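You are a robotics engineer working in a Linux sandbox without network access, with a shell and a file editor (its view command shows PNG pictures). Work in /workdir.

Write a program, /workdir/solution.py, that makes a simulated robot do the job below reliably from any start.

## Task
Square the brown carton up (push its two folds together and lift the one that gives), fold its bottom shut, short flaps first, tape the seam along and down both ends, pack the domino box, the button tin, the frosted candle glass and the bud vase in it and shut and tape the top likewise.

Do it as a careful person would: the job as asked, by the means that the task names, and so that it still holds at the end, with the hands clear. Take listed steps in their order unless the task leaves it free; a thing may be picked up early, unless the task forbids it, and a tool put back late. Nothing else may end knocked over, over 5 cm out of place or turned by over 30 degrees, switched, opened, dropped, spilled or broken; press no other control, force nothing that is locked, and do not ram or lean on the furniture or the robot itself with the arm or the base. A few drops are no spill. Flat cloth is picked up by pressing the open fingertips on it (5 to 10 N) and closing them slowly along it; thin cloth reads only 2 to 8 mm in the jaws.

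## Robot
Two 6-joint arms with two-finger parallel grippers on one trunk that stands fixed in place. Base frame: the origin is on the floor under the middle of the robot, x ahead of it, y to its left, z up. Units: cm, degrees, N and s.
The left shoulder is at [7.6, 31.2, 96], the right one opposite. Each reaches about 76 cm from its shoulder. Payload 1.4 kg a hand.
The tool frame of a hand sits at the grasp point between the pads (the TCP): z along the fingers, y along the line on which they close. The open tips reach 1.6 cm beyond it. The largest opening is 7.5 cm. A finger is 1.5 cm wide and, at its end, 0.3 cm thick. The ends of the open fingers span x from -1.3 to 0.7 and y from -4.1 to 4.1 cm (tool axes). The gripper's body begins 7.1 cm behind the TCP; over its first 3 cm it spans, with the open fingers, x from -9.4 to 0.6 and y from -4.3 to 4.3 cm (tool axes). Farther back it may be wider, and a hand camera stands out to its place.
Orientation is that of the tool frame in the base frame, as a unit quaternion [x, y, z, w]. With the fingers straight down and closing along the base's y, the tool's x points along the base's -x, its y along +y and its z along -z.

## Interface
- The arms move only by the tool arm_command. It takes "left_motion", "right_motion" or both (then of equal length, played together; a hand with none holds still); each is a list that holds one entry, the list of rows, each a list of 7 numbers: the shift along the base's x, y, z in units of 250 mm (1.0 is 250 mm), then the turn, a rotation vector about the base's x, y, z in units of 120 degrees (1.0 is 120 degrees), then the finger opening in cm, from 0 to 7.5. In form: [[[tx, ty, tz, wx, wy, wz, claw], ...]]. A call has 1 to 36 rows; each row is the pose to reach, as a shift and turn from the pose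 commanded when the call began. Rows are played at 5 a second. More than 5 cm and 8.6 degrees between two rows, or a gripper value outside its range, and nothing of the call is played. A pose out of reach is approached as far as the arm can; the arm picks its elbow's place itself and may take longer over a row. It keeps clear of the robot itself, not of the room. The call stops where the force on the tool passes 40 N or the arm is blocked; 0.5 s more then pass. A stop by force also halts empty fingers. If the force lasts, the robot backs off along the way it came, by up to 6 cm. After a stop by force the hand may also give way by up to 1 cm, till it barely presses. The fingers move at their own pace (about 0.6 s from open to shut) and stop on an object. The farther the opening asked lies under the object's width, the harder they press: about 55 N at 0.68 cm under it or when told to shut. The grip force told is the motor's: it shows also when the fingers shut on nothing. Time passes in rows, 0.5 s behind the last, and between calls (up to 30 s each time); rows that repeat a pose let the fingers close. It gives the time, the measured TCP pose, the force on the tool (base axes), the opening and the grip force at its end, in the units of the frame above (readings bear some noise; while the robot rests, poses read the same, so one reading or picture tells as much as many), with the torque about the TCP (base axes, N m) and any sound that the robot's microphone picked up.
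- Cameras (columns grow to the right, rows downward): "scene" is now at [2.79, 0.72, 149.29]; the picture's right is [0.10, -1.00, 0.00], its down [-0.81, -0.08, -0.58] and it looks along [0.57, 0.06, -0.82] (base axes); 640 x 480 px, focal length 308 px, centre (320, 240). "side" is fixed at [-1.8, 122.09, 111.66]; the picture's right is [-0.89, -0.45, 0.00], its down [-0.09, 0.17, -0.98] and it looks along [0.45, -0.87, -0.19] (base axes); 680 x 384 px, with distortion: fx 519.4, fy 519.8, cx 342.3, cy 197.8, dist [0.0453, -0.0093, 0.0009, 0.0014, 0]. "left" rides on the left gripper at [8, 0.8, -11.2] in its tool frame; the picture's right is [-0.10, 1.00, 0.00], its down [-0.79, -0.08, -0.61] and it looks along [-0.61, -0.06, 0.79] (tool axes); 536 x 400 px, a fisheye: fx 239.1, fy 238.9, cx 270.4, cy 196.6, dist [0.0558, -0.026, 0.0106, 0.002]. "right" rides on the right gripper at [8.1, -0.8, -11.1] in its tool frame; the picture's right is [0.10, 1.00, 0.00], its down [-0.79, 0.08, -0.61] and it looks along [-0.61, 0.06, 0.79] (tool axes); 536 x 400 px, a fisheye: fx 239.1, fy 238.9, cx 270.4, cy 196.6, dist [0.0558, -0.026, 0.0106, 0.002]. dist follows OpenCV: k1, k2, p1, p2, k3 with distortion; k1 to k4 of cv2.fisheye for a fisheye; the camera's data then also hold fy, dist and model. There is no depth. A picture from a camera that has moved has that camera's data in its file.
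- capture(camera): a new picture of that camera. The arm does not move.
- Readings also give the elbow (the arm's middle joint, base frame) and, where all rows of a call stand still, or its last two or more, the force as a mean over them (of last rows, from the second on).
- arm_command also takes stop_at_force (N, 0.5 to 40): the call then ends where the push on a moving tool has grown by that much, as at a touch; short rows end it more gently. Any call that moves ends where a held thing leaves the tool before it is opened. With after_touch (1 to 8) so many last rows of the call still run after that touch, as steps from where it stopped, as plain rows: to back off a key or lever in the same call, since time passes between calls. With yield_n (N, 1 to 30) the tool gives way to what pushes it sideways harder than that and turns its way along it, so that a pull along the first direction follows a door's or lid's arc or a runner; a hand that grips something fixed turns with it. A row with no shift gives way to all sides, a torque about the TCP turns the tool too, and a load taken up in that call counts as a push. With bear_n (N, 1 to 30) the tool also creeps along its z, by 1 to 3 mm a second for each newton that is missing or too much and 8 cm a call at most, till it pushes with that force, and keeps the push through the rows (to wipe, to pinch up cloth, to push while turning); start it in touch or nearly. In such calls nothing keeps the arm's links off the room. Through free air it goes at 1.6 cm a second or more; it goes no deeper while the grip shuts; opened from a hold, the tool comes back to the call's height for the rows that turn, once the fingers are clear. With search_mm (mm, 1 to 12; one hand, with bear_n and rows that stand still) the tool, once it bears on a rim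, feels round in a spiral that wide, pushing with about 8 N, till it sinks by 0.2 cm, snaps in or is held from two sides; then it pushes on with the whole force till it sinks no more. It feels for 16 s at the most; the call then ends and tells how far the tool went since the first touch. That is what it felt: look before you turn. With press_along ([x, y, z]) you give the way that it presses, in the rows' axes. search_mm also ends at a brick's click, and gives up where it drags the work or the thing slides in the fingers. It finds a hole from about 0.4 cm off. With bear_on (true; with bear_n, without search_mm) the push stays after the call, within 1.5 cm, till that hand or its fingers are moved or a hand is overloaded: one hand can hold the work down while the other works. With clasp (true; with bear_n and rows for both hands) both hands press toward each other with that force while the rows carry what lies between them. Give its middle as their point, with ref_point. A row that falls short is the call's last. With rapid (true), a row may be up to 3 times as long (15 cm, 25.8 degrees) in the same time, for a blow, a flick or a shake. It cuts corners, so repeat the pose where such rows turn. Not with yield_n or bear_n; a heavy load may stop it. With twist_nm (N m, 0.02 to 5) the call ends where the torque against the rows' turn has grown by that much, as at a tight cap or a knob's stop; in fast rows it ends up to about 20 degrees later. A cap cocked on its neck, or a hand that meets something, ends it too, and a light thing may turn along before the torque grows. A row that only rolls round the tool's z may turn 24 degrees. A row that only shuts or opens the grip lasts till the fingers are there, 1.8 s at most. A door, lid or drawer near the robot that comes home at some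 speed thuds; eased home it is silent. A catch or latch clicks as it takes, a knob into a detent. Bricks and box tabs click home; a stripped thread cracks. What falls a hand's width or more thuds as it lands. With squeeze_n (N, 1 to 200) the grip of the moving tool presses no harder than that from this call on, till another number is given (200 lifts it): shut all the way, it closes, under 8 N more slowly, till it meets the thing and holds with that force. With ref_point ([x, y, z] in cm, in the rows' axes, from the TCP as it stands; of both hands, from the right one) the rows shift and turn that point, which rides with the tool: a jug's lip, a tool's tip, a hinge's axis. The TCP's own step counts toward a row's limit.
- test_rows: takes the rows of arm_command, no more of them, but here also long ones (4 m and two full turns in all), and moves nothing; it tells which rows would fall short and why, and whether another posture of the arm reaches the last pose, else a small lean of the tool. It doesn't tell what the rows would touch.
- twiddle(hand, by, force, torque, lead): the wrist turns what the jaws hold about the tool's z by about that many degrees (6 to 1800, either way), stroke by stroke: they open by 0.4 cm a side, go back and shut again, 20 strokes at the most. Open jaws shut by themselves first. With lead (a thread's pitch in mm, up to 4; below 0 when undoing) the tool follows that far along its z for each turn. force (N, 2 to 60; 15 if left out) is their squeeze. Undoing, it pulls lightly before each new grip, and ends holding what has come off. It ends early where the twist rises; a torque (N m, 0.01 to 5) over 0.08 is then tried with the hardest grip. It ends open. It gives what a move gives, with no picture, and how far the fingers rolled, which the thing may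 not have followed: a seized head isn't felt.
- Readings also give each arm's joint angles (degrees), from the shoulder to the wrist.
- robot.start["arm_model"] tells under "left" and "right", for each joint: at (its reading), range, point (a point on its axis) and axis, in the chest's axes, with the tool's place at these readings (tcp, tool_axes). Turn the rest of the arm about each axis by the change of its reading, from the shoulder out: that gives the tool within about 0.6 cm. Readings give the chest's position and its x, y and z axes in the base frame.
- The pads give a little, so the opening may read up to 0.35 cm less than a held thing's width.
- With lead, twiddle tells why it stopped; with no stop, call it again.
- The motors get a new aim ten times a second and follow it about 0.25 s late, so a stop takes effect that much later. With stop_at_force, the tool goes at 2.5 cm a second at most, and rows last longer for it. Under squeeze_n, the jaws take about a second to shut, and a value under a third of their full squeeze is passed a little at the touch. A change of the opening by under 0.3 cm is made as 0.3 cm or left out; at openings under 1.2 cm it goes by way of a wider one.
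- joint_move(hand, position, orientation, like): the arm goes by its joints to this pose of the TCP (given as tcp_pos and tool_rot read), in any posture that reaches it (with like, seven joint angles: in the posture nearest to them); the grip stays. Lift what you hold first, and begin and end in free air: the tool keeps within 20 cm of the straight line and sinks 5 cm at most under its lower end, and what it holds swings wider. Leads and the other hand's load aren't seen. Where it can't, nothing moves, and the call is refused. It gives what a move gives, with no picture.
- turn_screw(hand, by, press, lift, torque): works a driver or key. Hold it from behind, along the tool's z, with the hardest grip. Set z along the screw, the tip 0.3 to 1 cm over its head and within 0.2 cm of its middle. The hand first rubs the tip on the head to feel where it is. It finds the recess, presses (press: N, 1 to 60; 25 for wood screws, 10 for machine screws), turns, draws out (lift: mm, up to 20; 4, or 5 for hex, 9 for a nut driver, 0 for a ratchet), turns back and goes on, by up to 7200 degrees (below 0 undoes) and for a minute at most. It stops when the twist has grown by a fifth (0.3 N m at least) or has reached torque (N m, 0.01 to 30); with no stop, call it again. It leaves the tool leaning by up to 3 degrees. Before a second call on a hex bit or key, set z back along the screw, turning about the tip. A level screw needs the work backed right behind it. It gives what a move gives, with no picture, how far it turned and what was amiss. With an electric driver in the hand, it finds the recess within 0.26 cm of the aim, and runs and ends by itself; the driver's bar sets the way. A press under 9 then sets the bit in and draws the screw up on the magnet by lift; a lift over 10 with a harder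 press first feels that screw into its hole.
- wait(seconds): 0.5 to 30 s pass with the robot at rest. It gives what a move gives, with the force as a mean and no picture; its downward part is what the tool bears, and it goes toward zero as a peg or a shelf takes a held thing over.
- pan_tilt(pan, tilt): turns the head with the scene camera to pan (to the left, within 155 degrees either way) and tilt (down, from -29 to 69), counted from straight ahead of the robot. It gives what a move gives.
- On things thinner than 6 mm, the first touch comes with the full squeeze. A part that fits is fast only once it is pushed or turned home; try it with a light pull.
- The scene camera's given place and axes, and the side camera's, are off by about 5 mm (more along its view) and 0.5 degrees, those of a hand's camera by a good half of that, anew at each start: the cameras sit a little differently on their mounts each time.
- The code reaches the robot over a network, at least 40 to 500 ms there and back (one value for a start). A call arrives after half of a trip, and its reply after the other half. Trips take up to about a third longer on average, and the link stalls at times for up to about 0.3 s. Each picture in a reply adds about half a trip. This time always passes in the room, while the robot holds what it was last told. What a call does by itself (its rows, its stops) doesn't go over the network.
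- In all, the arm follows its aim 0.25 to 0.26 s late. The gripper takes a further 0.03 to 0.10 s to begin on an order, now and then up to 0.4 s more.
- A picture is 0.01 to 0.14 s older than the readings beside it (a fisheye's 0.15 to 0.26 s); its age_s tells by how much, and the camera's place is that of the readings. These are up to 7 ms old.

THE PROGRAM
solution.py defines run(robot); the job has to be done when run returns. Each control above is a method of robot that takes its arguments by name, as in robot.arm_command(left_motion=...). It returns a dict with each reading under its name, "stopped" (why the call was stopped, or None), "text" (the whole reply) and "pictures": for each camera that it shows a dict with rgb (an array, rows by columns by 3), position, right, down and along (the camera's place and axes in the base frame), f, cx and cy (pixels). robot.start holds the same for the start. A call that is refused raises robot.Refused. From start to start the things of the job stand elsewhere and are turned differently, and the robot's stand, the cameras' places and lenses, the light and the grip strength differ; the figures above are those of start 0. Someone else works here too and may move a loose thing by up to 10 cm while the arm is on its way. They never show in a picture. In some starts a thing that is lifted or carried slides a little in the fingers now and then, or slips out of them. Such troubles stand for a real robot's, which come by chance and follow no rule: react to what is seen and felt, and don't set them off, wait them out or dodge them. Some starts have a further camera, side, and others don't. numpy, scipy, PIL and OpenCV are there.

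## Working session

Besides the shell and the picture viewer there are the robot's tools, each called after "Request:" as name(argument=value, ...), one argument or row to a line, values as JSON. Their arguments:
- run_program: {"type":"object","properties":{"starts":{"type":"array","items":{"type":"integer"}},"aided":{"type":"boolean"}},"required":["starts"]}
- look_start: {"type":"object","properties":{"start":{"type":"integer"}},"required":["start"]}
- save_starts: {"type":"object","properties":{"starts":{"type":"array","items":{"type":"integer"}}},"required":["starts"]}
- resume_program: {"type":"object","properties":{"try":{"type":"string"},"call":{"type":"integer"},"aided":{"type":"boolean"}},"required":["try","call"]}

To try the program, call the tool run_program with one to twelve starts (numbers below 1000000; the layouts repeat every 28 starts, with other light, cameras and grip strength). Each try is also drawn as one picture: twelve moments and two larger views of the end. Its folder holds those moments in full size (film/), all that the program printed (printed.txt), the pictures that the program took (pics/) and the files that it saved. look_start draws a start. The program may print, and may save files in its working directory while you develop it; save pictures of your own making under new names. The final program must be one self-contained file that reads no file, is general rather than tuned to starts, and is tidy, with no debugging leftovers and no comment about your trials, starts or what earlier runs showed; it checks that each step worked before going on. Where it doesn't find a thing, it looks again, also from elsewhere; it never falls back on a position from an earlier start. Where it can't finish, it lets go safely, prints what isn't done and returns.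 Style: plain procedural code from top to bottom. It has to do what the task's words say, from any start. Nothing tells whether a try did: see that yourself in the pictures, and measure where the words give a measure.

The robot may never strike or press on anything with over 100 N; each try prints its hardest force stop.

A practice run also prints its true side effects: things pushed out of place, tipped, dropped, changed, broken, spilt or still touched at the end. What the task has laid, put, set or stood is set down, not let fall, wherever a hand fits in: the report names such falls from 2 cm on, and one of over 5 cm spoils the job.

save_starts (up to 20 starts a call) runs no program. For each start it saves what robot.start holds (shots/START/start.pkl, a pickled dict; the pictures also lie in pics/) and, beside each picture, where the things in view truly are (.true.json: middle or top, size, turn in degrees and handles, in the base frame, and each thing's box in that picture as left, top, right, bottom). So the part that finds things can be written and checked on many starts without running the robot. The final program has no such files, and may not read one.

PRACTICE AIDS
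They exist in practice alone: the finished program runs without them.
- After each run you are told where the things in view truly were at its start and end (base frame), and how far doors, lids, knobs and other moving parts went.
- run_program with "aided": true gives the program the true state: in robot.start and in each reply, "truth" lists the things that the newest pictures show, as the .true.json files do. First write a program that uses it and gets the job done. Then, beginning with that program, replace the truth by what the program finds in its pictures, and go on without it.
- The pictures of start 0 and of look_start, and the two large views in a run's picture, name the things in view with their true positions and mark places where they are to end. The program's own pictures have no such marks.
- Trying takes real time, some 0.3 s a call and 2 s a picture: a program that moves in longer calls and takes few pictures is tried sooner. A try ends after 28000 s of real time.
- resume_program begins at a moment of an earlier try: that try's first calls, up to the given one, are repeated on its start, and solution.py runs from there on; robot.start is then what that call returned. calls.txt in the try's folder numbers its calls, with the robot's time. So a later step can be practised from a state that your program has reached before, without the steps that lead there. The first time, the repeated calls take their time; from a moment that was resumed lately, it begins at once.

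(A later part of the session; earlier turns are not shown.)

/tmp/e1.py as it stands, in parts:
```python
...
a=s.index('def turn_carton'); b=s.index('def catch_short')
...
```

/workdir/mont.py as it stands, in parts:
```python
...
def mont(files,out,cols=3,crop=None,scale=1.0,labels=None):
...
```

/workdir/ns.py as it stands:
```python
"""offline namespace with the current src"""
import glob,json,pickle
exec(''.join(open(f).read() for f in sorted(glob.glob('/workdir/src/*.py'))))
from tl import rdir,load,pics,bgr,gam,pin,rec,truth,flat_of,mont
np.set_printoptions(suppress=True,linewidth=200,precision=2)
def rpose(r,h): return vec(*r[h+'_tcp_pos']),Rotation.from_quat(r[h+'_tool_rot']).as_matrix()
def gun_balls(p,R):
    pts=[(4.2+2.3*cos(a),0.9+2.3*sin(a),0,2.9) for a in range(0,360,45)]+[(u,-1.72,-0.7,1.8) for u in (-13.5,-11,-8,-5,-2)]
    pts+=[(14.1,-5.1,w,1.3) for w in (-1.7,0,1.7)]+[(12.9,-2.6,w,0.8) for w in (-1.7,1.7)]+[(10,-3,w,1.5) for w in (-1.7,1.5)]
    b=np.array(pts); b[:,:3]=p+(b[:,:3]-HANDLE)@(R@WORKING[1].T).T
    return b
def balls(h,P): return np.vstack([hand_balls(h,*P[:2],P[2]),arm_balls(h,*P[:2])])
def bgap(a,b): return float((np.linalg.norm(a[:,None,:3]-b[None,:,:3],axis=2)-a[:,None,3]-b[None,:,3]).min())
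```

Request:
run_program(
  starts=[200,201,202,203,204,205,206,207,208,209,210,211],
)

```text
start 200: the program ran to its end; ended at 1313 s after 722 calls; force stops 0; side effects: none; picture: runs/133_start200/film.png
truly, at the start (base frame, cm): brown carton middle [30.2, -5.4, 74.2], turned -66.0 degrees; domino box middle [64.3, 27.1, 75.7], turned 155.0 degrees; brown carton inside top [26.2, -7.2, 81.8], turned -66.0 degrees; button tin middle [54.3, 15.8, 75.7], turned -42.0 degrees; frosted candle glass middle [53.7, -10.8, 77.2], turned -112.0 degrees; bud vase middle [56.2, -21.0, 77.6], turned 88.0 degrees; short shaker middle [27.5, 40.0, 76.7], turned -101.0 degrees; brown carton back wall middle [36.4, -19.1, 75.1], turned to 178.0 degrees (shut 90.0, open 0.0); brown carton back bottom flap middle [28.3, -22.7, 75.1], turned to 0.0 degrees (shut 90.0, open 0.0); brown carton front bottom flap middle [22.1, -9.0, 74.2], turned to 0.0 degrees (shut 90.0, open 0.0); brown carton left bottom flap middle [21.0, -5.7, 74.8], turned to 0.0 degrees (shut 90.0, open 0.0); brown carton left wall middle [28.8, -2.2, 74.8], turned to 2.0 degrees (shut 90.0, open 0.0); brown carton back top flap middle [44.5, -15.4, 75.1], turned to 0.0 degrees (shut 90.0, open 0.0); tall shaker middle [31.5, 26.0, 78.7], turned -81.0 degrees; brown carton right top flap middle [45.6, -18.8, 74.4], turned to -0.0 degrees (shut 90.0, open 0.0); brown carton front top flap middle [38.3, -1.8, 74.2], turned to 0.0 degrees (shut 90.0, open 0.0)
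truly, at the end (base frame, cm): brown carton middle [42.0, -5.6, 79.2], turned 168.0 degrees; domino box middle [46.5, 5.7, 76.3], turned 170.0 degrees; brown carton inside top [43.6, 1.9, 74.8], turned 168.0 degrees; button tin middle [44.0, -1.4, 76.3], turned -8.0 degrees; frosted candle glass middle [35.7, 0.6, 77.9], turned -38.0 degrees; bud vase middle [36.0, 8.0, 78.3], turned 122.0 degrees; short shaker middle [27.5, 40.0, 76.7], turned -101.0 degrees; tall shaker middle [31.5, 26.0, 78.7], turned -81.0 degrees; red tape gun middle [40.3, -40.9, 76.9], turned 6.0 degrees; brown carton back top flap middle [44.0, 5.8, 84.3], turned to 90.3 degrees (shut 90.0, open 0.0); brown carton back wall middle [44.8, 9.5, 79.2], turned to 91.4 degrees (shut 90.0, open 0.0); brown carton right top flap middle [36.2, 3.6, 83.9], turned to 90.0 degrees (shut 90.0, open 0.0)
truly, parts that move: brown carton back wall turns from 90 (shut) to 0 (open) degrees: 178 at the start, 51.7 to 178 on the way, 91.4 at the end; brown carton back bottom flap turns from 90 (shut) to 0 (open) degrees: 0 at the start, -7.9 to 90.4 on the way, 90 at the end; brown carton front bottom flap turns from 90 (shut) to 0 (open) degrees: 0 at the start, -6.3 to 90.3 on the way, 90 at the end; brown carton left bottom flap turns from 90 (shut) to 0 (open) degrees: 0 at the start, 0 to 170.4 on the way, 89.7 at the end; brown carton left wall turns from 90 (shut) to 0 (open) degrees: 2 at the start, 2 to 128.3 on the way, 88.6 at the end; brown carton back top flap turns from 90 (shut) to 0 (open) degrees: 0 at the start, -1 to 90.3 on the way, 90.3 at the end; brown carton right top flap turns from 90 (shut) to 0 (open) degrees: -0 at the start, -1.8 to 111.7 on the way, 90 at the end; brown carton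 front top flap turns from 90 (shut) to 0 (open) degrees: 0 at the start, -7.2 to 90.3 on the way, 90.3 at the end
Trouble: stopped in row 1 (left hand): the held thing left the tool; the commanded pose is now the measured one
The carton is packed and taped shut.

start 201: the program ran to its end; ended at 1127 s after 655 calls; force stops 0; side effects: none; picture: runs/133_start201/film.png
truly, at the start (base frame, cm): brown carton middle [40.0, 0.5, 74.2], turned -64.0 degrees; domino box middle [59.5, 24.2, 75.7], turned 39.0 degrees; brown carton inside top [35.9, -1.4, 81.8], turned -64.0 degrees; button tin middle [51.2, 42.5, 75.7], turned -45.0 degrees; frosted candle glass middle [64.0, 0.1, 77.2], turned 93.0 degrees; bud vase middle [61.6, -25.0, 77.6], turned 88.0 degrees; short shaker middle [37.5, 40.0, 76.7], turned -101.0 degrees; brown carton back bottom flap middle [38.5, -16.8, 75.1], turned to 0.0 degrees (shut 90.0, open 0.0); brown carton front bottom flap middle [31.9, -3.3, 74.2], turned to 0.0 degrees (shut 90.0, open 0.0); brown carton left bottom flap middle [30.8, 0.0, 74.8], turned to 0.0 degrees (shut 90.0, open 0.0); brown carton back wall middle [46.5, -13.0, 75.1], turned to 178.0 degrees (shut 90.0, open 0.0); brown carton left wall middle [38.4, 3.7, 74.8], turned to 2.0 degrees (shut 90.0, open 0.0); tall shaker middle [41.5, 26.0, 78.7], turned -81.0 degrees; brown carton back top flap middle [54.5, -9.1, 75.1], turned to 0.0 degrees (shut 90.0, open 0.0); brown carton front top flap middle [48.0, 4.4, 74.2], turned to 0.0 degrees (shut 90.0, open 0.0); brown carton left top flap middle [46.1, 7.4, 74.8], turned to 0.0 degrees (shut 90.0, open 0.0)
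truly, at the end (base frame, cm): brown carton middle [40.8, -5.7, 79.2], turned 166.0 degrees; domino box middle [46.1, 4.8, 76.4], turned -14.0 degrees; brown carton inside top [42.6, 1.8, 74.8], turned 166.0 degrees; button tin middle [43.5, -1.9, 76.3], turned -11.0 degrees; frosted candle glass middle [34.9, 0.0, 77.9], turned -162.0 degrees; bud vase middle [35.2, 8.5, 78.3], turned -138.0 degrees; short shaker middle [37.5, 40.0, 76.7], turned -101.0 degrees; tall shaker middle [41.5, 26.0, 78.7], turned -81.0 degrees; red tape gun middle [50.0, -40.9, 76.9], turned 6.0 degrees; brown carton right top flap middle [35.3, 3.6, 83.9], turned to 90.0 degrees (shut 90.0, open 0.0); brown carton back top flap middle [43.2, 5.6, 84.3], turned to 90.3 degrees (shut 90.0, open 0.0); brown carton back wall middle [44.1, 9.3, 79.2], turned to 91.3 degrees (shut 90.0, open 0.0)
truly, parts that move: brown carton back bottom flap turns from 90 (shut) to 0 (open) degrees: 0 at the start, -6.6 to 90.3 on the way, 90 at the end; brown carton front bottom flap turns from 90 (shut) to 0 (open) degrees: 0 at the start, -6.3 to 90.4 on the way, 90 at the end; brown carton left bottom flap turns from 90 (shut) to 0 (open) degrees: 0 at the start, 0 to 169.9 on the way, 89.7 at the end; brown carton back wall turns from 90 (shut) to 0 (open) degrees: 178 at the start, 53.8 to 178 on the way, 91.3 at the end; brown carton left wall turns from 90 (shut) to 0 (open) degrees: 2 at the start, 2 to 126.2 on the way, 88.7 at the end; brown carton back top flap turns from 90 (shut) to 0 (open) degrees: 0 at the start, -0.4 to 90.3 on the way, 90.3 at the end; brown carton front top flap turns from 90 (shut) to 0 (open) degrees: 0 at the start, -16.3 to 90.3 on the way, 90.3 at the end; brown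 carton left top flap turns from 90 (shut) to 0 (open) degrees: 0 at the start, -5.6 to 138.6 on the way, 90 at the end
Trouble: the bud vase is not where it was
The carton is packed and taped shut.

start 202: the program ran to its end; ended at 1181 s after 672 calls; force stops 0; side effects: none; picture: runs/133_start202/film.png
truly, at the start (base frame, cm): brown carton middle [46.4, -4.3, 74.2], turned -82.0 degrees; domino box middle [64.8, 27.9, 75.7], turned 166.0 degrees; brown carton inside top [42.0, -4.9, 81.8], turned -82.0 degrees; button tin middle [64.5, 39.4, 75.7], turned 34.0 degrees; frosted candle glass middle [64.4, 0.4, 77.2], turned -70.0 degrees; bud vase middle [70.5, -11.4, 77.6], turned -121.0 degrees; short shaker middle [42.5, 40.0, 76.7], turned -101.0 degrees; brown carton back bottom flap middle [39.8, -20.4, 75.1], turned to 0.0 degrees (shut 90.0, open 0.0); tall shaker middle [46.5, 26.0, 78.7], turned -81.0 degrees; red tape gun middle [54.9, -40.8, 76.9], turned 6.0 degrees; brown carton back wall middle [48.6, -19.1, 75.1], turned to 178.0 degrees (shut 90.0, open 0.0)
truly, at the end (base frame, cm): brown carton middle [42.8, -5.0, 79.2], turned 169.0 degrees; domino box middle [47.6, 5.8, 76.4], turned 169.0 degrees; brown carton inside top [44.3, 2.5, 74.8], turned 169.0 degrees; button tin middle [44.4, -0.6, 76.3], turned -5.0 degrees; frosted candle glass middle [36.7, 1.1, 77.9], turned 55.0 degrees; bud vase middle [36.6, 9.1, 78.3], turned 42.0 degrees; short shaker middle [42.5, 40.0, 76.7], turned -101.0 degrees; tall shaker middle [46.5, 26.0, 78.7], turned -81.0 degrees; red tape gun middle [54.5, -40.6, 76.9], turned 8.0 degrees; brown carton back top flap middle [44.7, 6.4, 84.3], turned to 90.3 degrees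 (shut 90.0, open 0.0); brown carton back wall middle [45.5, 10.1, 79.2], turned to 91.3 degrees (shut 90.0, open 0.0); brown carton right top flap middle [36.9, 4.1, 83.9], turned to 90.0 degrees (shut 90.0, open 0.0)
truly, parts that move: brown carton back bottom flap turns from 90 (shut) to 0 (open) degrees: 0 at the start, -8.4 to 90.3 on the way, 90 at the end; brown carton back wall turns from 90 (shut) to 0 (open) degrees: 178 at the start, 54.5 to 178 on the way, 91.3 at the end; brown carton left bottom flap turns from 90 (shut) to 0 (open) degrees: 0 at the start, 0 to 170.7 on the way, 89.7 at the end; brown carton left wall turns from 90 (shut) to 0 (open) degrees: 2 at the start, 2 to 125.5 on the way, 88.7 at the end; brown carton left top flap turns from 90 (shut) to 0 (open) degrees: 0 at the start, -5.6 to 138.6 on the way, 90 at the end; brown carton front top flap turns from 90 (shut) to 0 (open) degrees: 0 at the start, -9.2 to 90.3 on the way, 90.3 at the end; brown carton front bottom flap turns from 90 (shut) to 0 (open) degrees: 0 at the start, -6.8 to 90.3 on the way, 90 at the end; brown carton back top flap turns from 90 (shut) to 0 (open) degrees: 0 at the start, -1.8 to 90.3 on the way, 90.3 at the end
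Trouble: the button tin is not where it was
The carton is packed and taped shut.

start 203: the program ran to its end; ended at 1516 s after 691 calls; force stops 0; side effects: none; picture: runs/133_start203/film.png
truly, at the start (base frame, cm): brown carton middle [48.5, -1.9, 74.2], turned -95.0 degrees; domino box middle [53.7, 20.5, 75.7], turned -93.0 degrees; brown carton inside top [44.1, -1.5, 81.8], turned -95.0 degrees; button tin middle [70.5, 0.8, 75.7], turned 29.0 degrees; frosted candle glass middle [43.0, -36.8, 77.2], turned 110.0 degrees; bud vase middle [72.8, -19.4, 77.6], turned -68.0 degrees; tall shaker middle [46.5, 16.0, 78.7], turned -81.0 degrees; brown carton left bottom flap middle [40.3, 2.3, 74.8], turned to 0.0 degrees (shut 90.0, open 0.0); brown carton back bottom flap middle [38.4, -16.1, 75.1], turned to 0.0 degrees (shut 90.0, open 0.0); brown carton front bottom flap middle [39.6, -1.2, 74.2], turned to 0.0 degrees (shut 90.0, open 0.0); brown carton left wall middle [48.8, 1.6, 74.8], turned to 2.0 degrees (shut 90.0, open 0.0); short shaker middle [42.5, 30.0, 76.7], turned -101.0 degrees; brown carton back wall middle [47.3, -16.8, 75.1], turned to 178.0 degrees (shut 90.0, open 0.0); brown carton left top flap middle [57.2, 0.9, 74.8], turned to 0.0 degrees (shut 90.0, open 0.0); brown carton back top flap middle [56.1, -17.5, 75.1], turned to 0.0 degrees (shut 90.0, open 0.0); brown carton front top flap middle [57.4, -2.6, 74.2], turned to 0.0 degrees (shut 90.0, open 0.0)
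truly, at the end (base frame, cm): brown carton middle [45.5, -10.2, 79.2], turned 167.0 degrees; domino box middle [49.9, 1.0, 76.3], turned -14.0 degrees; brown carton inside top [47.3, -2.7, 74.8], turned 167.0 degrees; button tin middle [48.0, -6.1, 76.3], turned -9.0 degrees; frosted candle glass middle [39.2, -4.1, 77.9], turned -156.0 degrees; bud vase middle [39.9, 3.9, 78.3], turned 42.0 degrees; short shaker middle [42.5, 30.0, 76.7], turned -101.0 degrees; tall shaker middle [46.1, 16.6, 78.7], turned -83.0 degrees; red tape gun middle [54.6, -50.7, 76.9], turned 5.0 degrees; brown carton front top flap middle [46.4, -6.4, 84.3], turned to 90.3 degrees (shut 90.0, open 0.0)
truly, parts that move: brown carton left bottom flap turns from 90 (shut) to 0 (open) degrees: 0 at the start, 0 to 170.8 on the way, 89.7 at the end; brown carton back bottom flap turns from 90 (shut) to 0 (open) degrees: 0 at the start, -8.9 to 90.4 on the way, 90 at the end; brown carton front bottom flap turns from 90 (shut) to 0 (open) degrees: 0 at the start, -5.8 to 90.4 on the way, 90 at the end; brown carton left wall turns from 90 (shut) to 0 (open) degrees: 2 at the start, 2 to 126.7 on the way, 88.6 at the end; brown carton back wall turns from 90 (shut) to 0 (open) degrees: 178 at the start, 53.3 to 178 on the way, 91.4 at the end; brown carton left top flap turns from 90 (shut) to 0 (open) degrees: 0 at the start, -5.7 to 137.8 on the way, 90 at the end; brown carton back top flap turns from 90 (shut) to 0 (open) degrees: 0 at the start, -0.9 to 90.3 on the way, 90.3 at the end; brown carton front top flap turns from 90 (shut) to 0 (open) degrees: 0 at the start, -18 to 90.3 on the way, 90.3 at the end
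The carton is packed and taped shut.

start 204: the program ran to its end; ended at 447 s after 213 calls; force stops 0; side effects: none; picture: runs/133_start204/film.png
truly, at the start (base frame, cm): brown carton middle [45.1, -1.6, 74.2], turned -64.0 degrees; domino box middle [53.4, 36.6, 75.7], turned 164.0 degrees; brown carton inside top [41.1, -3.6, 81.8], turned -64.0 degrees; button tin middle [70.7, 3.8, 75.7], turned 74.0 degrees; frosted candle glass middle [65.8, -30.7, 77.2], turned 18.0 degrees; bud vase middle [69.1, -7.2, 77.6], turned 29.0 degrees; tall shaker middle [46.5, 21.0, 78.7], turned -81.0 degrees; brown carton left bottom flap middle [35.9, -2.2, 74.8], turned to 0.0 degrees (shut 90.0, open 0.0); brown carton left wall middle [43.6, 1.6, 74.8], turned to 2.0 degrees (shut 90.0, open 0.0); brown carton front bottom flap middle [37.1, -5.5, 74.2], turned to 0.0 degrees (shut 90.0, open 0.0); brown carton left top flap middle [51.2, 5.3, 74.8], turned to 0.0 degrees (shut 90.0, open 0.0); short shaker middle [42.5, 35.0, 76.7], turned -101.0 degrees; brown carton front top flap middle [53.1, 2.3, 74.2], turned to 0.0 degrees (shut 90.0, open 0.0); red tape gun middle [54.9, -45.8, 76.9], turned 6.0 degrees; brown carton right bottom flap middle [45.5, -22.0, 74.4], turned to -0.0 degrees (shut 90.0, open 0.0); brown carton back bottom flap middle [43.7, -19.0, 75.1], turned to 0.0 degrees (shut 90.0, open 0.0)
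truly, at the end (base frame, cm): domino box middle [53.4, 36.6, 75.7], turned 164.0 degrees; brown carton inside top [44.1, -5.8, 81.8], turned -90.0 degrees; button tin middle [58.3, 25.3, 76.6], turned 143.0 degrees; frosted candle glass middle [67.3, -35.3, 77.2], turned -13.0 degrees; bud vase middle [67.0, -16.3, 77.6], turned 11.0 degrees; short shaker middle [42.5, 35.0, 76.7], turned -101.0 degrees; tall shaker middle [46.5, 21.0, 78.7], turned -81.0 degrees; brown carton back bottom flap middle [39.7, -20.8, 75.1], turned to 0.0 degrees (shut 90.0, open 0.0); red tape gun middle [54.4, -45.8, 76.9], turned 8.0 degrees; brown carton back wall middle [48.5, -20.8, 75.1], turned to 178.0 degrees (shut 90.0, open 0.0)
truly, parts that move: brown carton left bottom flap turns from 90 (shut) to 0 (open) degrees: 0 at the start, 0 to 0 on the way, 0 at the end; brown carton left wall turns from 90 (shut) to 0 (open) degrees: 2 at the start, 2 to 2 on the way, 2 at the end; brown carton front bottom flap turns from 90 (shut) to 0 (open) degrees: 0 at the start, 0 to 0 on the way, 0 at the end; brown carton left top flap turns from 90 (shut) to 0 (open) degrees: 0 at the start, 0 to 0 on the way, 0 at the end; brown carton front top flap turns from 90 (shut) to 0 (open) degrees: 0 at the start, 0 to 0 on the way, 0 at the end; brown carton right bottom flap turns from 90 (shut) to 0 (open) degrees: -0 at the start, -0 to -0 on the way, -0 at the end; brown carton back bottom flap turns from 90 (shut) to 0 (open) degrees: 0 at the start, 0 to 0 on the way, 0 at the end; brown carton back top flap turns from 90 (shut) to 0 (open) degrees: 0 at the start, 0 to 0 on the way, 0 at the end
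Trouble: the button tin is not where it was
Trouble: the button tin is not where it was
Not done: laying the button tin ready, laying the bud vase ready, laying the frosted candle glass ready, making room, squaring the carton up, folding the short bottom flaps, folding the long bottom flaps, taping the bottom, turning the carton over, packing the domino box, packing the button tin, packing the bud vase, packing the frosted candle glass, folding the short top flaps, folding the long top flaps, taping the top

start 205: the program ran to its end; ended at 1250 s after 666 calls; force stops 0; side effects: none; picture: runs/133_start205/film.png
truly, at the start (base frame, cm): domino box middle [63.1, 34.8, 75.7], turned -136.0 degrees; brown carton inside top [39.5, 4.7, 81.8], turned -82.0 degrees; button tin middle [67.3, 9.0, 75.7], turned 12.0 degrees; frosted candle glass middle [65.8, -6.9, 77.2], turned 120.0 degrees; bud vase middle [49.0, -24.7, 77.6], turned -51.0 degrees; tall shaker middle [41.5, 26.0, 78.7], turned -81.0 degrees; brown carton left bottom flap middle [35.0, 7.6, 74.8], turned to 0.0 degrees (shut 90.0, open 0.0); brown carton front bottom flap middle [35.1, 4.1, 74.2], turned to 0.0 degrees (shut 90.0, open 0.0); brown carton left wall middle [43.4, 8.8, 74.8], turned to 2.0 degrees (shut 90.0, open 0.0); red tape gun middle [49.9, -40.8, 76.9], turned 6.0 degrees; brown carton left top flap middle [51.8, 9.9, 74.8], turned to 0.0 degrees (shut 90.0, open 0.0); short shaker middle [37.5, 40.0, 76.7], turned -101.0 degrees; brown carton front top flap middle [52.7, 6.5, 74.2], turned to 0.0 degrees (shut 90.0, open 0.0); brown carton back bottom flap middle [37.1, -10.8, 75.1], turned to 0.0 degrees (shut 90.0, open 0.0); brown carton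 right bottom flap middle [38.0, -14.2, 74.4], turned to -0.0 degrees (shut 90.0, open 0.0); brown carton back wall middle [45.9, -9.6, 75.1], turned to 178.0 degrees (shut 90.0, open 0.0)
truly, at the end (base frame, cm): brown carton middle [41.4, -5.0, 79.2], turned 168.0 degrees; domino box middle [45.5, 6.5, 76.3], turned 170.0 degrees; brown carton inside top [43.0, 2.5, 74.8], turned 168.0 degrees; button tin middle [43.5, -0.8, 76.3], turned -10.0 degrees; frosted candle glass middle [35.1, 1.1, 77.9], turned -119.0 degrees; bud vase middle [35.4, 9.2, 78.3], turned 33.0 degrees; short shaker middle [37.5, 40.0, 76.7], turned -101.0 degrees; tall shaker middle [41.5, 26.0, 78.7], turned -81.0 degrees; red tape gun middle [49.8, -41.0, 76.9], turned 6.0 degrees; brown carton back top flap middle [43.5, 6.4, 84.3], turned to 90.3 degrees (shut 90.0, open 0.0); brown carton back wall middle [44.3, 10.1, 79.2], turned to 91.4 degrees (shut 90.0, open 0.0); brown carton right top flap middle [35.7, 4.2, 83.9], turned to 90.0 degrees (shut 90.0, open 0.0)
truly, parts that move: brown carton left bottom flap turns from 90 (shut) to 0 (open) degrees: 0 at the start, 0 to 170.7 on the way, 89.7 at the end; brown carton front bottom flap turns from 90 (shut) to 0 (open) degrees: 0 at the start, -5.9 to 90.3 on the way, 90 at the end; brown carton left wall turns from 90 (shut) to 0 (open) degrees: 2 at the start, 2 to 126 on the way, 88.6 at the end; brown carton left top flap turns from 90 (shut) to 0 (open) degrees: 0 at the start, -6.3 to 137.6 on the way, 90 at the end; brown carton front top flap turns from 90 (shut) to 0 (open) degrees: 0 at the start, -8.3 to 90.3 on the way, 90.3 at the end; brown carton back bottom flap turns from 90 (shut) to 0 (open) degrees: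 0 at the start, -6.2 to 90.4 on the way, 90 at the end; brown carton right bottom flap turns from 90 (shut) to 0 (open) degrees: -0 at the start, -0 to 160.1 on the way, 89.7 at the end; brown carton back wall turns from 90 (shut) to 0 (open) degrees: 178 at the start, 54 to 178 on the way, 91.4 at the end
The carton is packed and taped shut.

start 206: the program ran to its end; ended at 1423 s after 699 calls; force stops 0; side effects: none; picture: runs/133_start206/film.png
truly, at the start (base frame, cm): brown carton middle [50.0, -5.0, 74.2], turned -105.0 degrees; domino box middle [69.4, 21.9, 75.7], turned 158.0 degrees; brown carton inside top [45.7, -3.9, 81.8], turned -105.0 degrees; button tin middle [70.5, 1.9, 75.7], turned -127.0 degrees; frosted candle glass middle [61.6, -31.9, 77.2], turned -142.0 degrees; bud vase middle [71.4, -8.1, 77.6], turned 104.0 degrees; brown carton back bottom flap middle [37.6, -17.3, 75.1], turned to 0.0 degrees (shut 90.0, open 0.0); brown carton right bottom flap middle [37.1, -20.7, 74.4], turned to -0.0 degrees (shut 90.0, open 0.0); short shaker middle [42.5, 35.0, 76.7], turned -101.0 degrees; brown carton back wall middle [46.2, -19.5, 75.1], turned to 178.0 degrees (shut 90.0, open 0.0); brown carton front bottom flap middle [41.5, -2.8, 74.2], turned to 0.0 degrees (shut 90.0, open 0.0); brown carton left bottom flap middle [42.7, 0.5, 74.8], turned to 0.0 degrees (shut 90.0, open 0.0); brown carton left wall middle [50.9, -1.6, 74.8], turned to 2.0 degrees (shut 90.0, open 0.0); brown carton back top flap middle [54.8, -21.8, 75.1], turned to 0.0 degrees (shut 90.0, open 0.0); tall shaker middle [46.5, 21.0, 78.7], turned -81.0 degrees; brown carton front top flap middle [58.6, -7.3, 74.2], turned to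 0.0 degrees (shut 90.0, open 0.0)
truly, at the end (base frame, cm): brown carton middle [44.0, -5.5, 79.2], turned 169.0 degrees; domino box middle [48.2, 4.8, 76.3], turned 164.0 degrees; brown carton inside top [45.4, 2.0, 74.8], turned 169.0 degrees; button tin middle [45.5, -1.4, 77.1], turned -179.0 degrees; bud vase middle [38.0, 8.7, 78.3], turned -134.0 degrees; short shaker middle [42.5, 35.0, 76.7], turned -101.0 degrees; tall shaker middle [46.5, 21.0, 78.7], turned -81.0 degrees; red tape gun middle [54.1, -45.4, 76.9], turned 6.0 degrees
truly, parts that move: brown carton back bottom flap turns from 90 (shut) to 0 (open) degrees: 0 at the start, -7.2 to 90.4 on the way, 90 at the end; brown carton right bottom flap turns from 90 (shut) to 0 (open) degrees: -0 at the start, -0 to 163.7 on the way, 89.7 at the end; brown carton back wall turns from 90 (shut) to 0 (open) degrees: 178 at the start, 53.5 to 178 on the way, 91.3 at the end; brown carton front bottom flap turns from 90 (shut) to 0 (open) degrees: 0 at the start, -6.8 to 90.5 on the way, 90 at the end; brown carton left bottom flap turns from 90 (shut) to 0 (open) degrees: 0 at the start, 0 to 170.9 on the way, 89.7 at the end; brown carton left wall turns from 90 (shut) to 0 (open) degrees: 2 at the start, 2 to 126.5 on the way, 88.7 at the end; brown carton back top flap turns from 90 (shut) to 0 (open) degrees: 0 at the start, -0.7 to 90.3 on the way, 90.3 at the end; brown carton front top flap turns from 90 (shut) to 0 (open) degrees: 0 at the start, -13.9 to 90.3 on the way, 90.3 at the end
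Trouble: the domino box is not where it was
The carton is packed and taped shut.

start 207: the program ran to its end; ended at 1262 s after 664 calls; force stops 0; side effects: none; picture: runs/133_start207/film.png
truly, at the start (base frame, cm): brown carton middle [44.5, 5.5, 74.2], turned -90.0 degrees; domino box middle [62.5, 42.6, 75.7], turned -31.0 degrees; brown carton inside top [40.0, 5.5, 81.8], turned -90.0 degrees; button tin middle [64.8, 2.6, 75.7], turned 48.0 degrees; frosted candle glass middle [64.9, -15.9, 77.2], turned -169.0 degrees; bud vase middle [55.8, -23.1, 77.6], turned -168.0 degrees; brown carton left bottom flap middle [36.0, 9.0, 74.8], turned to 0.0 degrees (shut 90.0, open 0.0); tall shaker middle [41.5, 26.0, 78.7], turned -81.0 degrees; brown carton front bottom flap middle [35.6, 5.5, 74.2], turned to 0.0 degrees (shut 90.0, open 0.0); brown carton left wall middle [44.5, 9.0, 74.8], turned to 2.0 degrees (shut 90.0, open 0.0); brown carton left top flap middle [53.0, 9.0, 74.8], turned to 0.0 degrees (shut 90.0, open 0.0); red tape gun middle [49.9, -40.8, 76.9], turned 6.0 degrees; brown carton back bottom flap middle [35.6, -9.5, 75.1], turned to 0.0 degrees (shut 90.0, open 0.0); short shaker middle [37.5, 40.0, 76.7], turned -101.0 degrees; brown carton front top flap middle [53.4, 5.5, 74.2], turned to 0.0 degrees (shut 90.0, open 0.0); brown carton back wall middle [44.5, -9.5, 75.1], turned to 178.0 degrees (shut 90.0, open 0.0)
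truly, at the end (base frame, cm): brown carton middle [41.5, -5.4, 79.2], turned 167.0 degrees; domino box middle [45.0, 5.7, 76.4], turned -8.0 degrees; brown carton inside top [43.2, 2.1, 74.8], turned 167.0 degrees; button tin middle [43.8, -1.4, 76.3], turned -13.0 degrees; frosted candle glass middle [35.1, 0.8, 77.9], turned -45.0 degrees; bud vase middle [35.6, 8.8, 78.3], turned -70.0 degrees; short shaker middle [37.5, 40.0, 76.7], turned -101.0 degrees; tall shaker middle [41.5, 26.0, 78.7], turned -81.0 degrees; red tape gun middle [49.2, -40.8, 76.9], turned 6.0 degrees; brown carton back top flap middle [43.8, 5.9, 84.3], turned to 90.3 degrees (shut 90.0, open 0.0); brown carton back wall middle [44.6, 9.7, 79.2], turned to 91.4 degrees (shut 90.0, open 0.0); brown carton right top flap middle [35.9, 3.8, 83.9], turned to 90.0 degrees (shut 90.0, open 0.0)
truly, parts that move: brown carton left bottom flap turns from 90 (shut) to 0 (open) degrees: 0 at the start, 0 to 168.8 on the way, 89.7 at the end; brown carton front bottom flap turns from 90 (shut) to 0 (open) degrees: 0 at the start, -6.3 to 90.5 on the way, 90 at the end; brown carton left wall turns from 90 (shut) to 0 (open) degrees: 2 at the start, 2 to 126.7 on the way, 88.6 at the end; brown carton left top flap turns from 90 (shut) to 0 (open) degrees: 0 at the start, -5.5 to 138.6 on the way, 90 at the end; brown carton back bottom flap turns from 90 (shut) to 0 (open) degrees: 0 at the start, -7.5 to 90.4 on the way, 90 at the end; brown carton front top flap turns from 90 (shut) to 0 (open) degrees: 0 at the start, -9.3 to 90.3 on the way, 90.3 at the end; brown carton back wall turns from 90 (shut) to 0 (open) degrees: 178 at the start, 53.3 to 178 on the way, 91.4 at the end; brown carton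 right bottom flap turns from 90 (shut) to 0 (open) degrees: -0 at the start, -0 to 164.2 on the way, 89.7 at the end
The carton is packed and taped shut.

start 208: the program ran to its end; ended at 1326 s after 660 calls; force stops 0; side effects: none; picture: runs/133_start208/film.png
truly, at the start (base frame, cm): brown carton middle [47.5, -5.3, 74.2], turned -76.0 degrees; domino box middle [63.3, 32.9, 75.7], turned -40.0 degrees; brown carton inside top [43.2, -6.4, 81.8], turned -76.0 degrees; button tin middle [60.3, 17.9, 75.7], turned -137.0 degrees; frosted candle glass middle [71.1, -24.0, 77.2], turned -95.0 degrees; bud vase middle [70.8, -14.0, 77.6], turned -142.0 degrees; short shaker middle [42.5, 35.0, 76.7], turned -101.0 degrees; brown carton right bottom flap middle [44.0, -25.3, 74.4], turned to -0.0 degrees (shut 90.0, open 0.0); tall shaker middle [46.5, 21.0, 78.7], turned -81.0 degrees; brown carton back bottom flap middle [42.7, -22.0, 75.1], turned to 0.0 degrees (shut 90.0, open 0.0); red tape gun middle [54.9, -45.8, 76.9], turned 6.0 degrees; brown carton back wall middle [51.3, -19.8, 75.1], turned to 178.0 degrees (shut 90.0, open 0.0)
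truly, at the end (base frame, cm): brown carton middle [43.4, -6.0, 79.2], turned 167.0 degrees; domino box middle [48.1, 4.6, 76.3], turned -16.0 degrees; brown carton inside top [45.1, 1.5, 74.8], turned 167.0 degrees; button tin middle [45.8, -2.1, 76.3], turned 169.0 degrees; frosted candle glass middle [36.8, 0.4, 77.9], turned 59.0 degrees; bud vase middle [37.7, 8.3, 78.3], turned 24.0 degrees; short shaker middle [42.5, 35.0, 76.7], turned -101.0 degrees; tall shaker middle [46.5, 21.0, 78.7], turned -81.0 degrees; red tape gun middle [54.4, -45.7, 76.9], turned 6.0 degrees
truly, parts that move: brown carton right bottom flap turns from 90 (shut) to 0 (open) degrees: -0 at the start, -0 to 160.2 on the way, 89.7 at the end; brown carton back bottom flap turns from 90 (shut) to 0 (open) degrees: 0 at the start, -8.1 to 90.4 on the way, 90 at the end; brown carton back wall turns from 90 (shut) to 0 (open) degrees: 178 at the start, 52.7 to 178 on the way, 91.3 at the end; brown carton left wall turns from 90 (shut) to 0 (open) degrees: 2 at the start, 2 to 127.4 on the way, 88.7 at the end; brown carton left bottom flap turns from 90 (shut) to 0 (open) degrees: 0 at the start, 0 to 170.6 on the way, 89.7 at the end; brown carton left top flap turns from 90 (shut) to 0 (open) degrees: 0 at the start, -5.5 to 138.6 on the way, 90 at the end; brown carton front top flap turns from 90 (shut) to 0 (open) degrees: 0 at the start, -15.8 to 90.3 on the way, 90.3 at the end; brown carton front bottom flap turns from 90 (shut) to 0 (open) degrees: 0 at the start, -6.5 to 90.3 on the way, 90 at the end
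The carton is packed and taped shut.

start 209: the program ran to its end; ended at 1171 s after 644 calls; force stops 0; side effects: none; picture: runs/133_start209/film.png
truly, at the start (base frame, cm): brown carton middle [49.2, -6.9, 74.2], turned -101.0 degrees; domino box middle [63.2, 26.3, 75.7], turned -28.0 degrees; brown carton inside top [44.8, -6.1, 81.8], turned -101.0 degrees; button tin middle [68.8, 7.1, 75.7], turned -26.0 degrees; frosted candle glass middle [69.7, -9.1, 77.2], turned -125.0 degrees; bud vase middle [68.3, -19.2, 77.6], turned 23.0 degrees; brown carton back bottom flap middle [37.7, -20.0, 75.1], turned to 0.0 degrees (shut 90.0, open 0.0); tall shaker middle [46.5, 21.0, 78.7], turned -81.0 degrees; brown carton right bottom flap middle [37.4, -23.5, 74.4], turned to -0.0 degrees (shut 90.0, open 0.0); brown carton front bottom flap middle [40.5, -5.2, 74.2], turned to 0.0 degrees (shut 90.0, open 0.0); brown carton left bottom flap middle [41.5, -1.9, 74.8], turned to 0.0 degrees (shut 90.0, open 0.0); brown carton back wall middle [46.4, -21.6, 75.1], turned to 178.0 degrees (shut 90.0, open 0.0); brown carton left wall middle [49.9, -3.5, 74.8], turned to 2.0 degrees (shut 90.0, open 0.0); short shaker middle [42.5, 35.0, 76.7], turned -101.0 degrees; brown carton back top flap middle [55.1, -23.3, 75.1], turned to 0.0 degrees (shut 90.0, open 0.0); brown carton front top flap middle [57.9, -8.6, 74.2], turned to 0.0 degrees (shut 90.0, open 0.0)
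truly, at the end (base frame, cm): brown carton middle [43.6, -6.1, 79.2], turned 168.0 degrees; domino box middle [47.8, 4.9, 76.3], turned -14.0 degrees; brown carton inside top [45.2, 1.4, 74.8], turned 168.0 degrees; button tin middle [45.9, -2.3, 76.3], turned -6.0 degrees; frosted candle glass middle [37.1, 0.6, 77.9], turned 17.0 degrees; bud vase middle [37.5, 7.7, 78.3], turned 144.0 degrees; short shaker middle [42.5, 35.0, 76.7], turned -101.0 degrees; tall shaker middle [46.5, 21.0, 78.7], turned -81.0 degrees; red tape gun middle [54.4, -45.9, 76.9], turned 7.0 degrees
truly, parts that move: brown carton back bottom flap turns from 90 (shut) to 0 (open) degrees: 0 at the start, -8.1 to 90.3 on the way, 90 at the end; brown carton right bottom flap turns from 90 (shut) to 0 (open) degrees: -0 at the start, -0 to 160.1 on the way, 89.7 at the end; brown carton front bottom flap turns from 90 (shut) to 0 (open) degrees: 0 at the start, -5.7 to 90.3 on the way, 90 at the end; brown carton left bottom flap turns from 90 (shut) to 0 (open) degrees: 0 at the start, 0 to 169.1 on the way, 89.7 at the end; brown carton back wall turns from 90 (shut) to 0 (open) degrees: 178 at the start, 52.9 to 178 on the way, 91.4 at the end; brown carton left wall turns from 90 (shut) to 0 (open) degrees: 2 at the start, 2 to 127.1 on the way, 88.6 at the end; brown carton back top flap turns from 90 (shut) to 0 (open) degrees: 0 at the start, -1.2 to 90.3 on the way, 90.3 at the end; brown carton front top flap turns from 90 (shut) to 0 (open) degrees: 0 at the start, -7 to 90.3 on the way, 90.3 at the end
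The carton is packed and taped shut.

start 210: the program ran to its end; ended at 1359 s after 688 calls; force stops 0; side effects: none; picture: runs/133_start210/film.png
truly, at the start (base frame, cm): brown carton middle [45.3, -4.1, 74.2], turned 10.0 degrees; domino box middle [54.1, 39.3, 75.7], turned 99.0 degrees; brown carton inside top [46.1, -8.4, 81.8], turned 10.0 degrees; button tin middle [53.9, 19.6, 75.7], turned -8.0 degrees; frosted candle glass middle [59.5, -23.2, 77.2], turned 123.0 degrees; bud vase middle [44.8, -22.7, 77.6], turned 128.0 degrees; short shaker middle [37.5, 40.0, 76.7], turned -101.0 degrees; tall shaker middle [41.5, 26.0, 78.7], turned -81.0 degrees; red tape gun middle [49.9, -40.8, 76.9], turned 6.0 degrees
truly, at the end (base frame, cm): brown carton middle [41.9, -5.4, 79.2], turned 168.0 degrees; domino box middle [46.4, 5.7, 76.3], turned 166.0 degrees; brown carton inside top [43.5, 2.1, 74.8], turned 168.0 degrees; button tin middle [44.1, -1.2, 76.3], turned -14.0 degrees; frosted candle glass middle [35.2, 0.7, 77.9], turned -123.0 degrees; bud vase middle [36.0, 7.9, 78.3], turned 103.0 degrees; short shaker middle [37.5, 40.0, 76.7], turned -101.0 degrees; tall shaker middle [41.5, 26.0, 78.7], turned -81.0 degrees; red tape gun middle [49.6, -40.8, 76.9], turned 7.0 degrees; brown carton back top flap middle [44.0, 6.0, 84.3], turned to 90.3 degrees (shut 90.0, open 0.0); brown carton back wall middle [44.8, 9.7, 79.2], turned to 91.3 degrees (shut 90.0, open 0.0); brown carton right top flap middle [36.1, 3.8, 83.9], turned to 90.0 degrees (shut 90.0, open 0.0)
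truly, parts that move: brown carton left bottom flap turns from 90 (shut) to 0 (open) degrees: 0 at the start, 0 to 168.8 on the way, 89.7 at the end; brown carton left top flap turns from 90 (shut) to 0 (open) degrees: 0 at the start, -5.5 to 138.6 on the way, 90 at the end; brown carton front top flap turns from 90 (shut) to 0 (open) degrees: 0 at the start, -9.8 to 90.3 on the way, 90.3 at the end; brown carton back top flap turns from 90 (shut) to 0 (open) degrees: 0 at the start, -0.1 to 90.3 on the way, 90.3 at the end; brown carton right top flap turns from 90 (shut) to 0 (open) degrees: -0 at the start, -1.9 to 112.4 on the way, 90 at the end; brown carton left wall turns from 90 (shut) to 0 (open) degrees: 2 at the start, 2 to 125.5 on the way, 88.7 at the end; brown carton back wall turns from 90 (shut) to 0 (open) degrees: 178 at the start, 54.5 to 178 on the way, 91.3 at the end; brown carton front bottom flap turns from 90 (shut) to 0 (open) degrees: 0 at the start, -5.9 to 90.3 on the way, 90 at the end
The carton is packed and taped shut.

start 211: the program ran to its end; ended at 1264 s after 663 calls; force stops 0; side effects: none; picture: runs/133_start211/film.png
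truly, at the start (base frame, cm): brown carton middle [39.5, 5.5, 74.2], turned -90.0 degrees; domino box middle [47.0, 43.0, 75.7], turned 43.0 degrees; brown carton inside top [35.0, 5.5, 81.8], turned -90.0 degrees; button tin middle [58.7, 15.3, 75.7], turned 113.0 degrees; frosted candle glass middle [57.9, -3.8, 77.2], turned -149.0 degrees; bud vase middle [46.5, -23.7, 77.6], turned -178.0 degrees; tall shaker middle [36.5, 26.0, 78.7], turned -81.0 degrees; red tape gun middle [44.9, -40.8, 76.9], turned 6.0 degrees; brown carton left bottom flap middle [31.0, 9.0, 74.8], turned to 0.0 degrees (shut 90.0, open 0.0); brown carton front bottom flap middle [30.6, 5.5, 74.2], turned to 0.0 degrees (shut 90.0, open 0.0); brown carton left wall middle [39.5, 9.0, 74.8], turned to 2.0 degrees (shut 90.0, open 0.0); short shaker middle [32.5, 40.0, 76.7], turned -101.0 degrees; brown carton left top flap middle [48.0, 9.0, 74.8], turned to 0.0 degrees (shut 90.0, open 0.0); brown carton front top flap middle [48.4, 5.5, 74.2], turned to 0.0 degrees (shut 90.0, open 0.0); brown carton right bottom flap middle [31.0, -13.0, 74.4], turned to -0.0 degrees (shut 90.0, open 0.0); brown carton back bottom flap middle [30.6, -9.5, 75.1], turned to 0.0 degrees (shut 90.0, open 0.0)
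truly, at the end (base frame, cm): brown carton middle [41.3, -6.1, 79.2], turned 167.0 degrees; domino box middle [46.2, 4.9, 76.3], turned -16.0 degrees; brown carton inside top [43.1, 1.4, 74.8], turned 167.0 degrees; button tin middle [43.4, -2.1, 76.3], turned 168.0 degrees; frosted candle glass middle [34.7, 0.1, 77.9], turned -62.0 degrees; bud vase middle [35.6, 7.9, 78.3], turned -176.0 degrees; short shaker middle [32.5, 40.0, 76.7], turned -101.0 degrees; tall shaker middle [36.5, 26.0, 78.7], turned -81.0 degrees; red tape gun middle [44.3, -40.8, 76.9], turned 6.0 degrees; brown carton back top flap middle [43.6, 5.2, 84.3], turned to 90.3 degrees (shut 90.0, open 0.0); brown carton back wall middle [44.5, 8.9, 79.2], turned to 91.4 degrees (shut 90.0, open 0.0); brown carton right top flap middle [35.8, 3.2, 83.9], turned to 90.0 degrees (shut 90.0, open 0.0)
truly, parts that move: brown carton left bottom flap turns from 90 (shut) to 0 (open) degrees: 0 at the start, 0 to 170.2 on the way, 89.7 at the end; brown carton front bottom flap turns from 90 (shut) to 0 (open) degrees: 0 at the start, -5.9 to 90.3 on the way, 90 at the end; brown carton left wall turns from 90 (shut) to 0 (open) degrees: 2 at the start, 2 to 129.9 on the way, 88.6 at the end; brown carton left top flap turns from 90 (shut) to 0 (open) degrees: 0 at the start, -5.6 to 138.6 on the way, 90 at the end; brown carton front top flap turns from 90 (shut) to 0 (open) degrees: 0 at the start, -12.4 to 90.3 on the way, 90.3 at the end; brown carton right bottom flap turns from 90 (shut) to 0 (open) degrees: -0 at the start, -0 to 161.4 on the way, 89.7 at the end; brown carton back bottom flap turns from 90 (shut) to 0 (open) degrees: 0 at the start, -7.4 to 90.3 on the way, 90 at the end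; brown carton right wall turns from 90 (shut) to 0 (open) degrees: 2 at the start, 2 to 88.6 on the way, 88.6 at the end
The carton is packed and taped shut.
```

```bash
cd /workdir && ls runs/133_start204 runs/133_start204/pics | head -120 | tr '\n' ' '; sed -n 60,215p runs/133_start204/calls.txt | cut -c1-110 | awk '{printf "%s | ", $0} END {print ""}' | cut -c1-5000
```

```text
runs/133_start204: calls.txt film film.png pics printed.txt solution.py  runs/133_start204/pics: 000_left.json 000_left.png 000_right.json 000_right.png 000_scene.json 000_scene.png 000_side.json 000_side.png 003_scene.json 003_scene.png 004_scene.json 004_scene.png 005_scene.json 005_scene.png 009_left.json 009_left.png 013_left.json 013_left.png 016_left.json 016_left.png 020_left.json 020_left.png 024_left.json 024_left.png 028_left.json 028_left.png 032_left.json 032_left.png 036_left.json 036_left.png 042_right.json 042_right.png 045_right.json 045_right.png 049_right.json 049_right.png 053_right.json 053_right.png 057_right.json 057_right.png 061_right.json 061_right.png 065_right.json 065_right.png 069_right.json 069_right.png 071_scene.json 071_scene.png 072_scene.json 072_scene.png 073_scene.json 073_scene.png 076_right.json 076_right.png 080_right.json 080_right.png 093_scene.json 093_scene.png 094_scene.json 094_scene.png 095_scene.json 095_scene.png 099_right.json 099_right.png 102_right.json 102_right.png 118_scene.json 118_scene.png 119_scene.json 119_scene.png 120_scene.json 120_scene.png 134_scene.json 134_scene.png 135_scene.json 135_scene.png 136_scene.json 136_scene.png 139_right.json 139_right.png 143_right.json 143_right.png 158_scene.json 158_scene.png 168_scene.json 168_scene.png 171_left.json 171_left.png 173_left.json 173_left.png 177_scene.json 177_scene.png 180_left.json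 180_left.png 183_left.json 183_left.png 198_scene.json 198_scene.png 201_left.json 201_left.png 204_left.json 204_left.png 206_left.json 206_left.png 210_scene.json 210_scene.png 213_left.json 213_left.png 216_left.json 216_left.png 230_scene.json 60 128.0 s wait | 61 128.3 s capture | 62 129.6 s arm_command | 63 131.0 s wait | 64 131.4 s capture | 65 133.7 s arm_command | 66 135.3 s arm_command | 67 137.2 s arm_command | 68 138.9 s arm_command | 69 141.0 s arm_command | 70 142.1 s arm_command | 71 143.7 s arm_command | 72 145.0 s arm_command | 73 147.5 s arm_command | 74 149.0 s arm_command | 75 149.3 s capture | 76 150.3 s capture | 77 151.0 s capture | 78 157.8 s arm_command | 79 159.2 s wait | 80 159.5 s capture | 81 160.9 s arm_command | 82 162.3 s wait | 83 162.7 s capture | 84 164.5 s arm_command | 85 166.8 s arm_command | 86 168.3 s arm_command | 87 170.6 s arm_command | 88 173.7 s arm_command | 89 175.2 s arm_command | 90 177.2 s arm_command | 91 178.3 s arm_command | 92 180.6 s arm_command | 93 181.9 s arm_command | 94 184.3 s arm_command | 95 187.2 s arm_command | 96 187.6 s capture | 97 188.2 s capture | 98 189.2 s capture | 99 193.5 s arm_command | 100 195.4 s arm_command | 101 197.5 s arm_command | 102 199.2 s arm_command | 103 200.6 s arm_command | 104 201.9 s arm_command | 105 203.4 s arm_command | 106 204.5 s arm_command | 107 205.6 s arm_command | 108 208.4 s arm_command | 109 212.3 s arm_command | 110 212.7 s capture | 111 213.6 s capture | 112 214.7 s capture | 113 223.8 s arm_command | 114 225.2 s wait | 115 225.6 s capture | 116 226.8 s arm_command | 117 228.2 s wait | 118 228.6 s capture | 119 230.3 s arm_command | 120 233.6 s arm_command | 121 235.2 s arm_command | 122 237.5 s arm_command | 123 240.1 s arm_command | 124 241.6 s arm_command | 125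 243.7 s arm_command | 126 244.8 s arm_command | 127 246.5 s arm_command | 128 247.8 s arm_command | 129 249.8 s arm_command | 130 253.3 s arm_command | 131 253.7 s capture | 132 280.7 s arm_command | 133 284.0 s arm_command | 134 288.5 s arm_command | 135 290.3 s arm_command | 136 291.6 s arm_command | 137 293.9 s arm_command | 138 298.4 s arm_command | 139 298.8 s capture | 140 307.0 s arm_command | 141 308.3 s wait | 142 308.7 s capture | 143 310.3 s wait | 144 310.7 s capture | 145 316.7 s arm_command | 146 320.3 s arm_command | 147 320.6 s capture | 148 327.7 s arm_command | 149 329.0 s wait | 150 329.4 s capture | 151 330.7 s arm_command | 152 332.1 s wait | 153 332.4 s capture | 154 334.1 s arm_command | 155 337.0 s arm_command | 156 338.5 s arm_command | 157 341.2 s arm_command | 158 346.3 s arm_command | 159 347.8 s arm_command | 160 349.8 s arm_command | 161 350.9 s arm_command | 162 353.0 s arm_command | 163 354.3 s arm_command | 164 356.6 s arm_command | 165 359.3 s arm_command | 166 359.6 s capture | 167 367.1 s arm_command | 168 368.4 s wait | 169 368.8 s capture | 170 370.0 s arm_command | 171 371.4 s wait | 172 371.8 s capture | 173 373.4 s wait | 174 373.7 s capture | 175 379.2 s arm_command | 176 382.1 s arm_command | 177 382.4 s capture | 178 389.6 s arm_command | 179 390.9 s wait | 180 391.3 s capture | 181 392.6 s arm_command | 182 394.0 s wait | 183 394.4 s capture | 184 396.3 s arm_command | 185 399.3 s arm_command | 186 400.8 s arm_command | 187 403.3 s arm_command | 188 407.1 s arm_command | 189 408.6 s arm_command | 190 410.7 s arm_command | 191 411.8 s arm_command | 192 413.2 s arm_command | 193 414.5 s arm_command | 194 417.0 s arm_command | 195 419.9 s arm_command | 196 420.2 s capture | 197 423.8 s arm_command | 198 425.2 s wait | 199 425.6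 s capture | 200 426.9 s arm_command | 201 428.2 s wait | 202 428.6 s capture | 203 430.9 s arm_command | 204 432.6 s arm_command | 205 434.4 s arm_command | 206 436.3 s arm_command | 207 438.4 s arm_command | 208 439.5 s arm_command | 209 441.2 s arm_command | 210 442.5 s arm_command | 211 444.9 s arm_command | 212 446.4 s arm_command | 213 446.8 s capture | 
```

View /workdir/runs/133_start204/film.png

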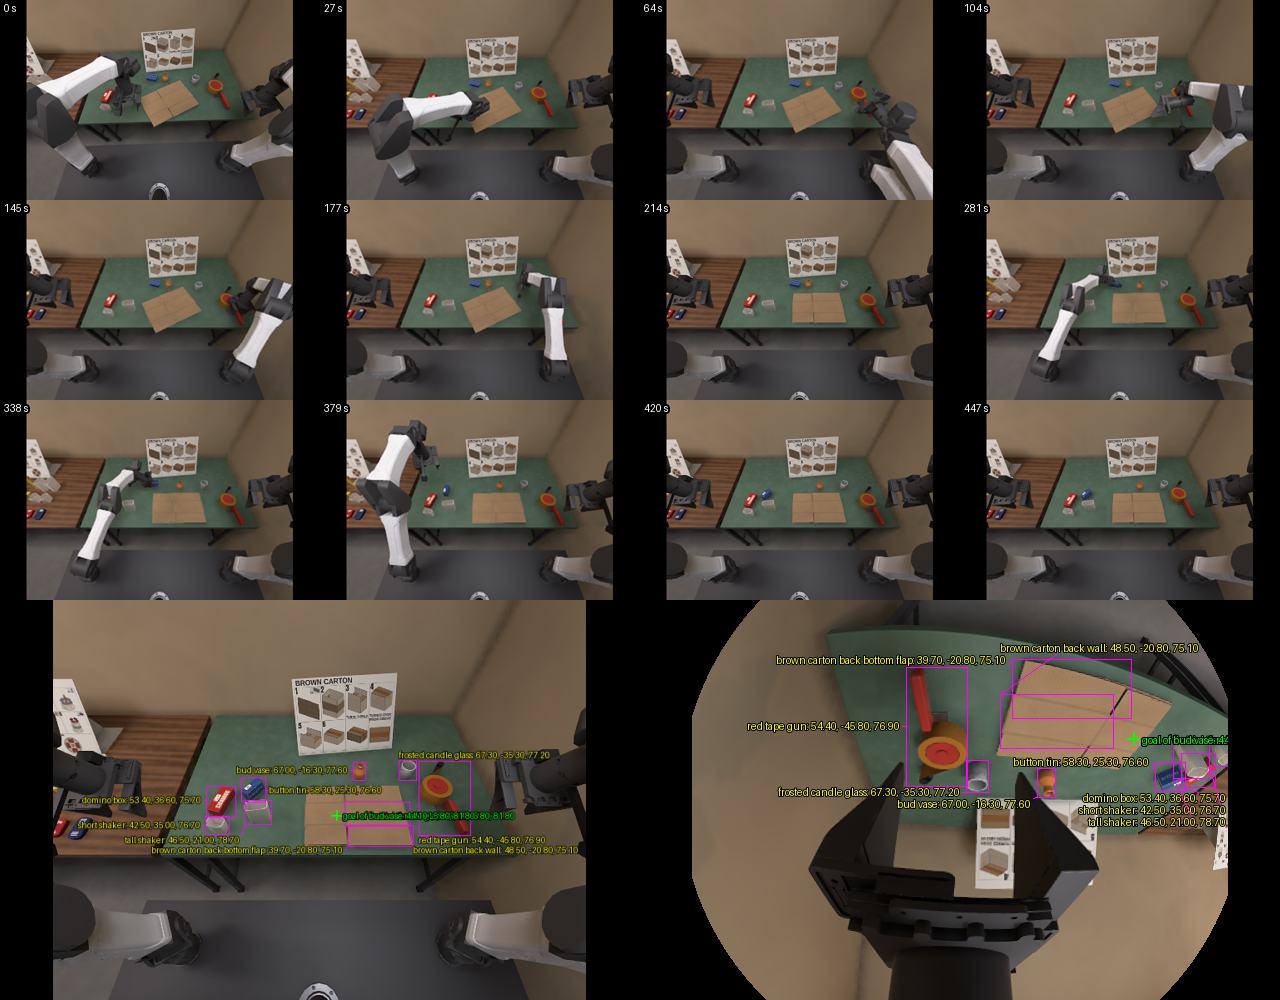

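```bash
cd /workdir && cat > t41.py <<'EOF'
from ev import *
import sys, cv2
d='runs/'+sys.argv[1]+'/pics/'
ims=[];L=[]
for n in sys.argv[2:]:
    im=cv2.imread(d+n+'.png')
    if 'scene' in n: im=cv2.resize(im[110:260,170:371],(536,400),interpolation=cv2.INTER_CUBIC)
    ims.append(cv2.resize(gam(im,0.8),(402,300))); L.append(n)
mont(ims,'v/a.png',4,labels=L)
EOF
./py t41.py 133_start204 158_scene 168_scene 171_left 173_left 177_scene 180_left 183_left 198_scene 201_left 204_left 210_scene 216_left
```

```text
(no output)
```

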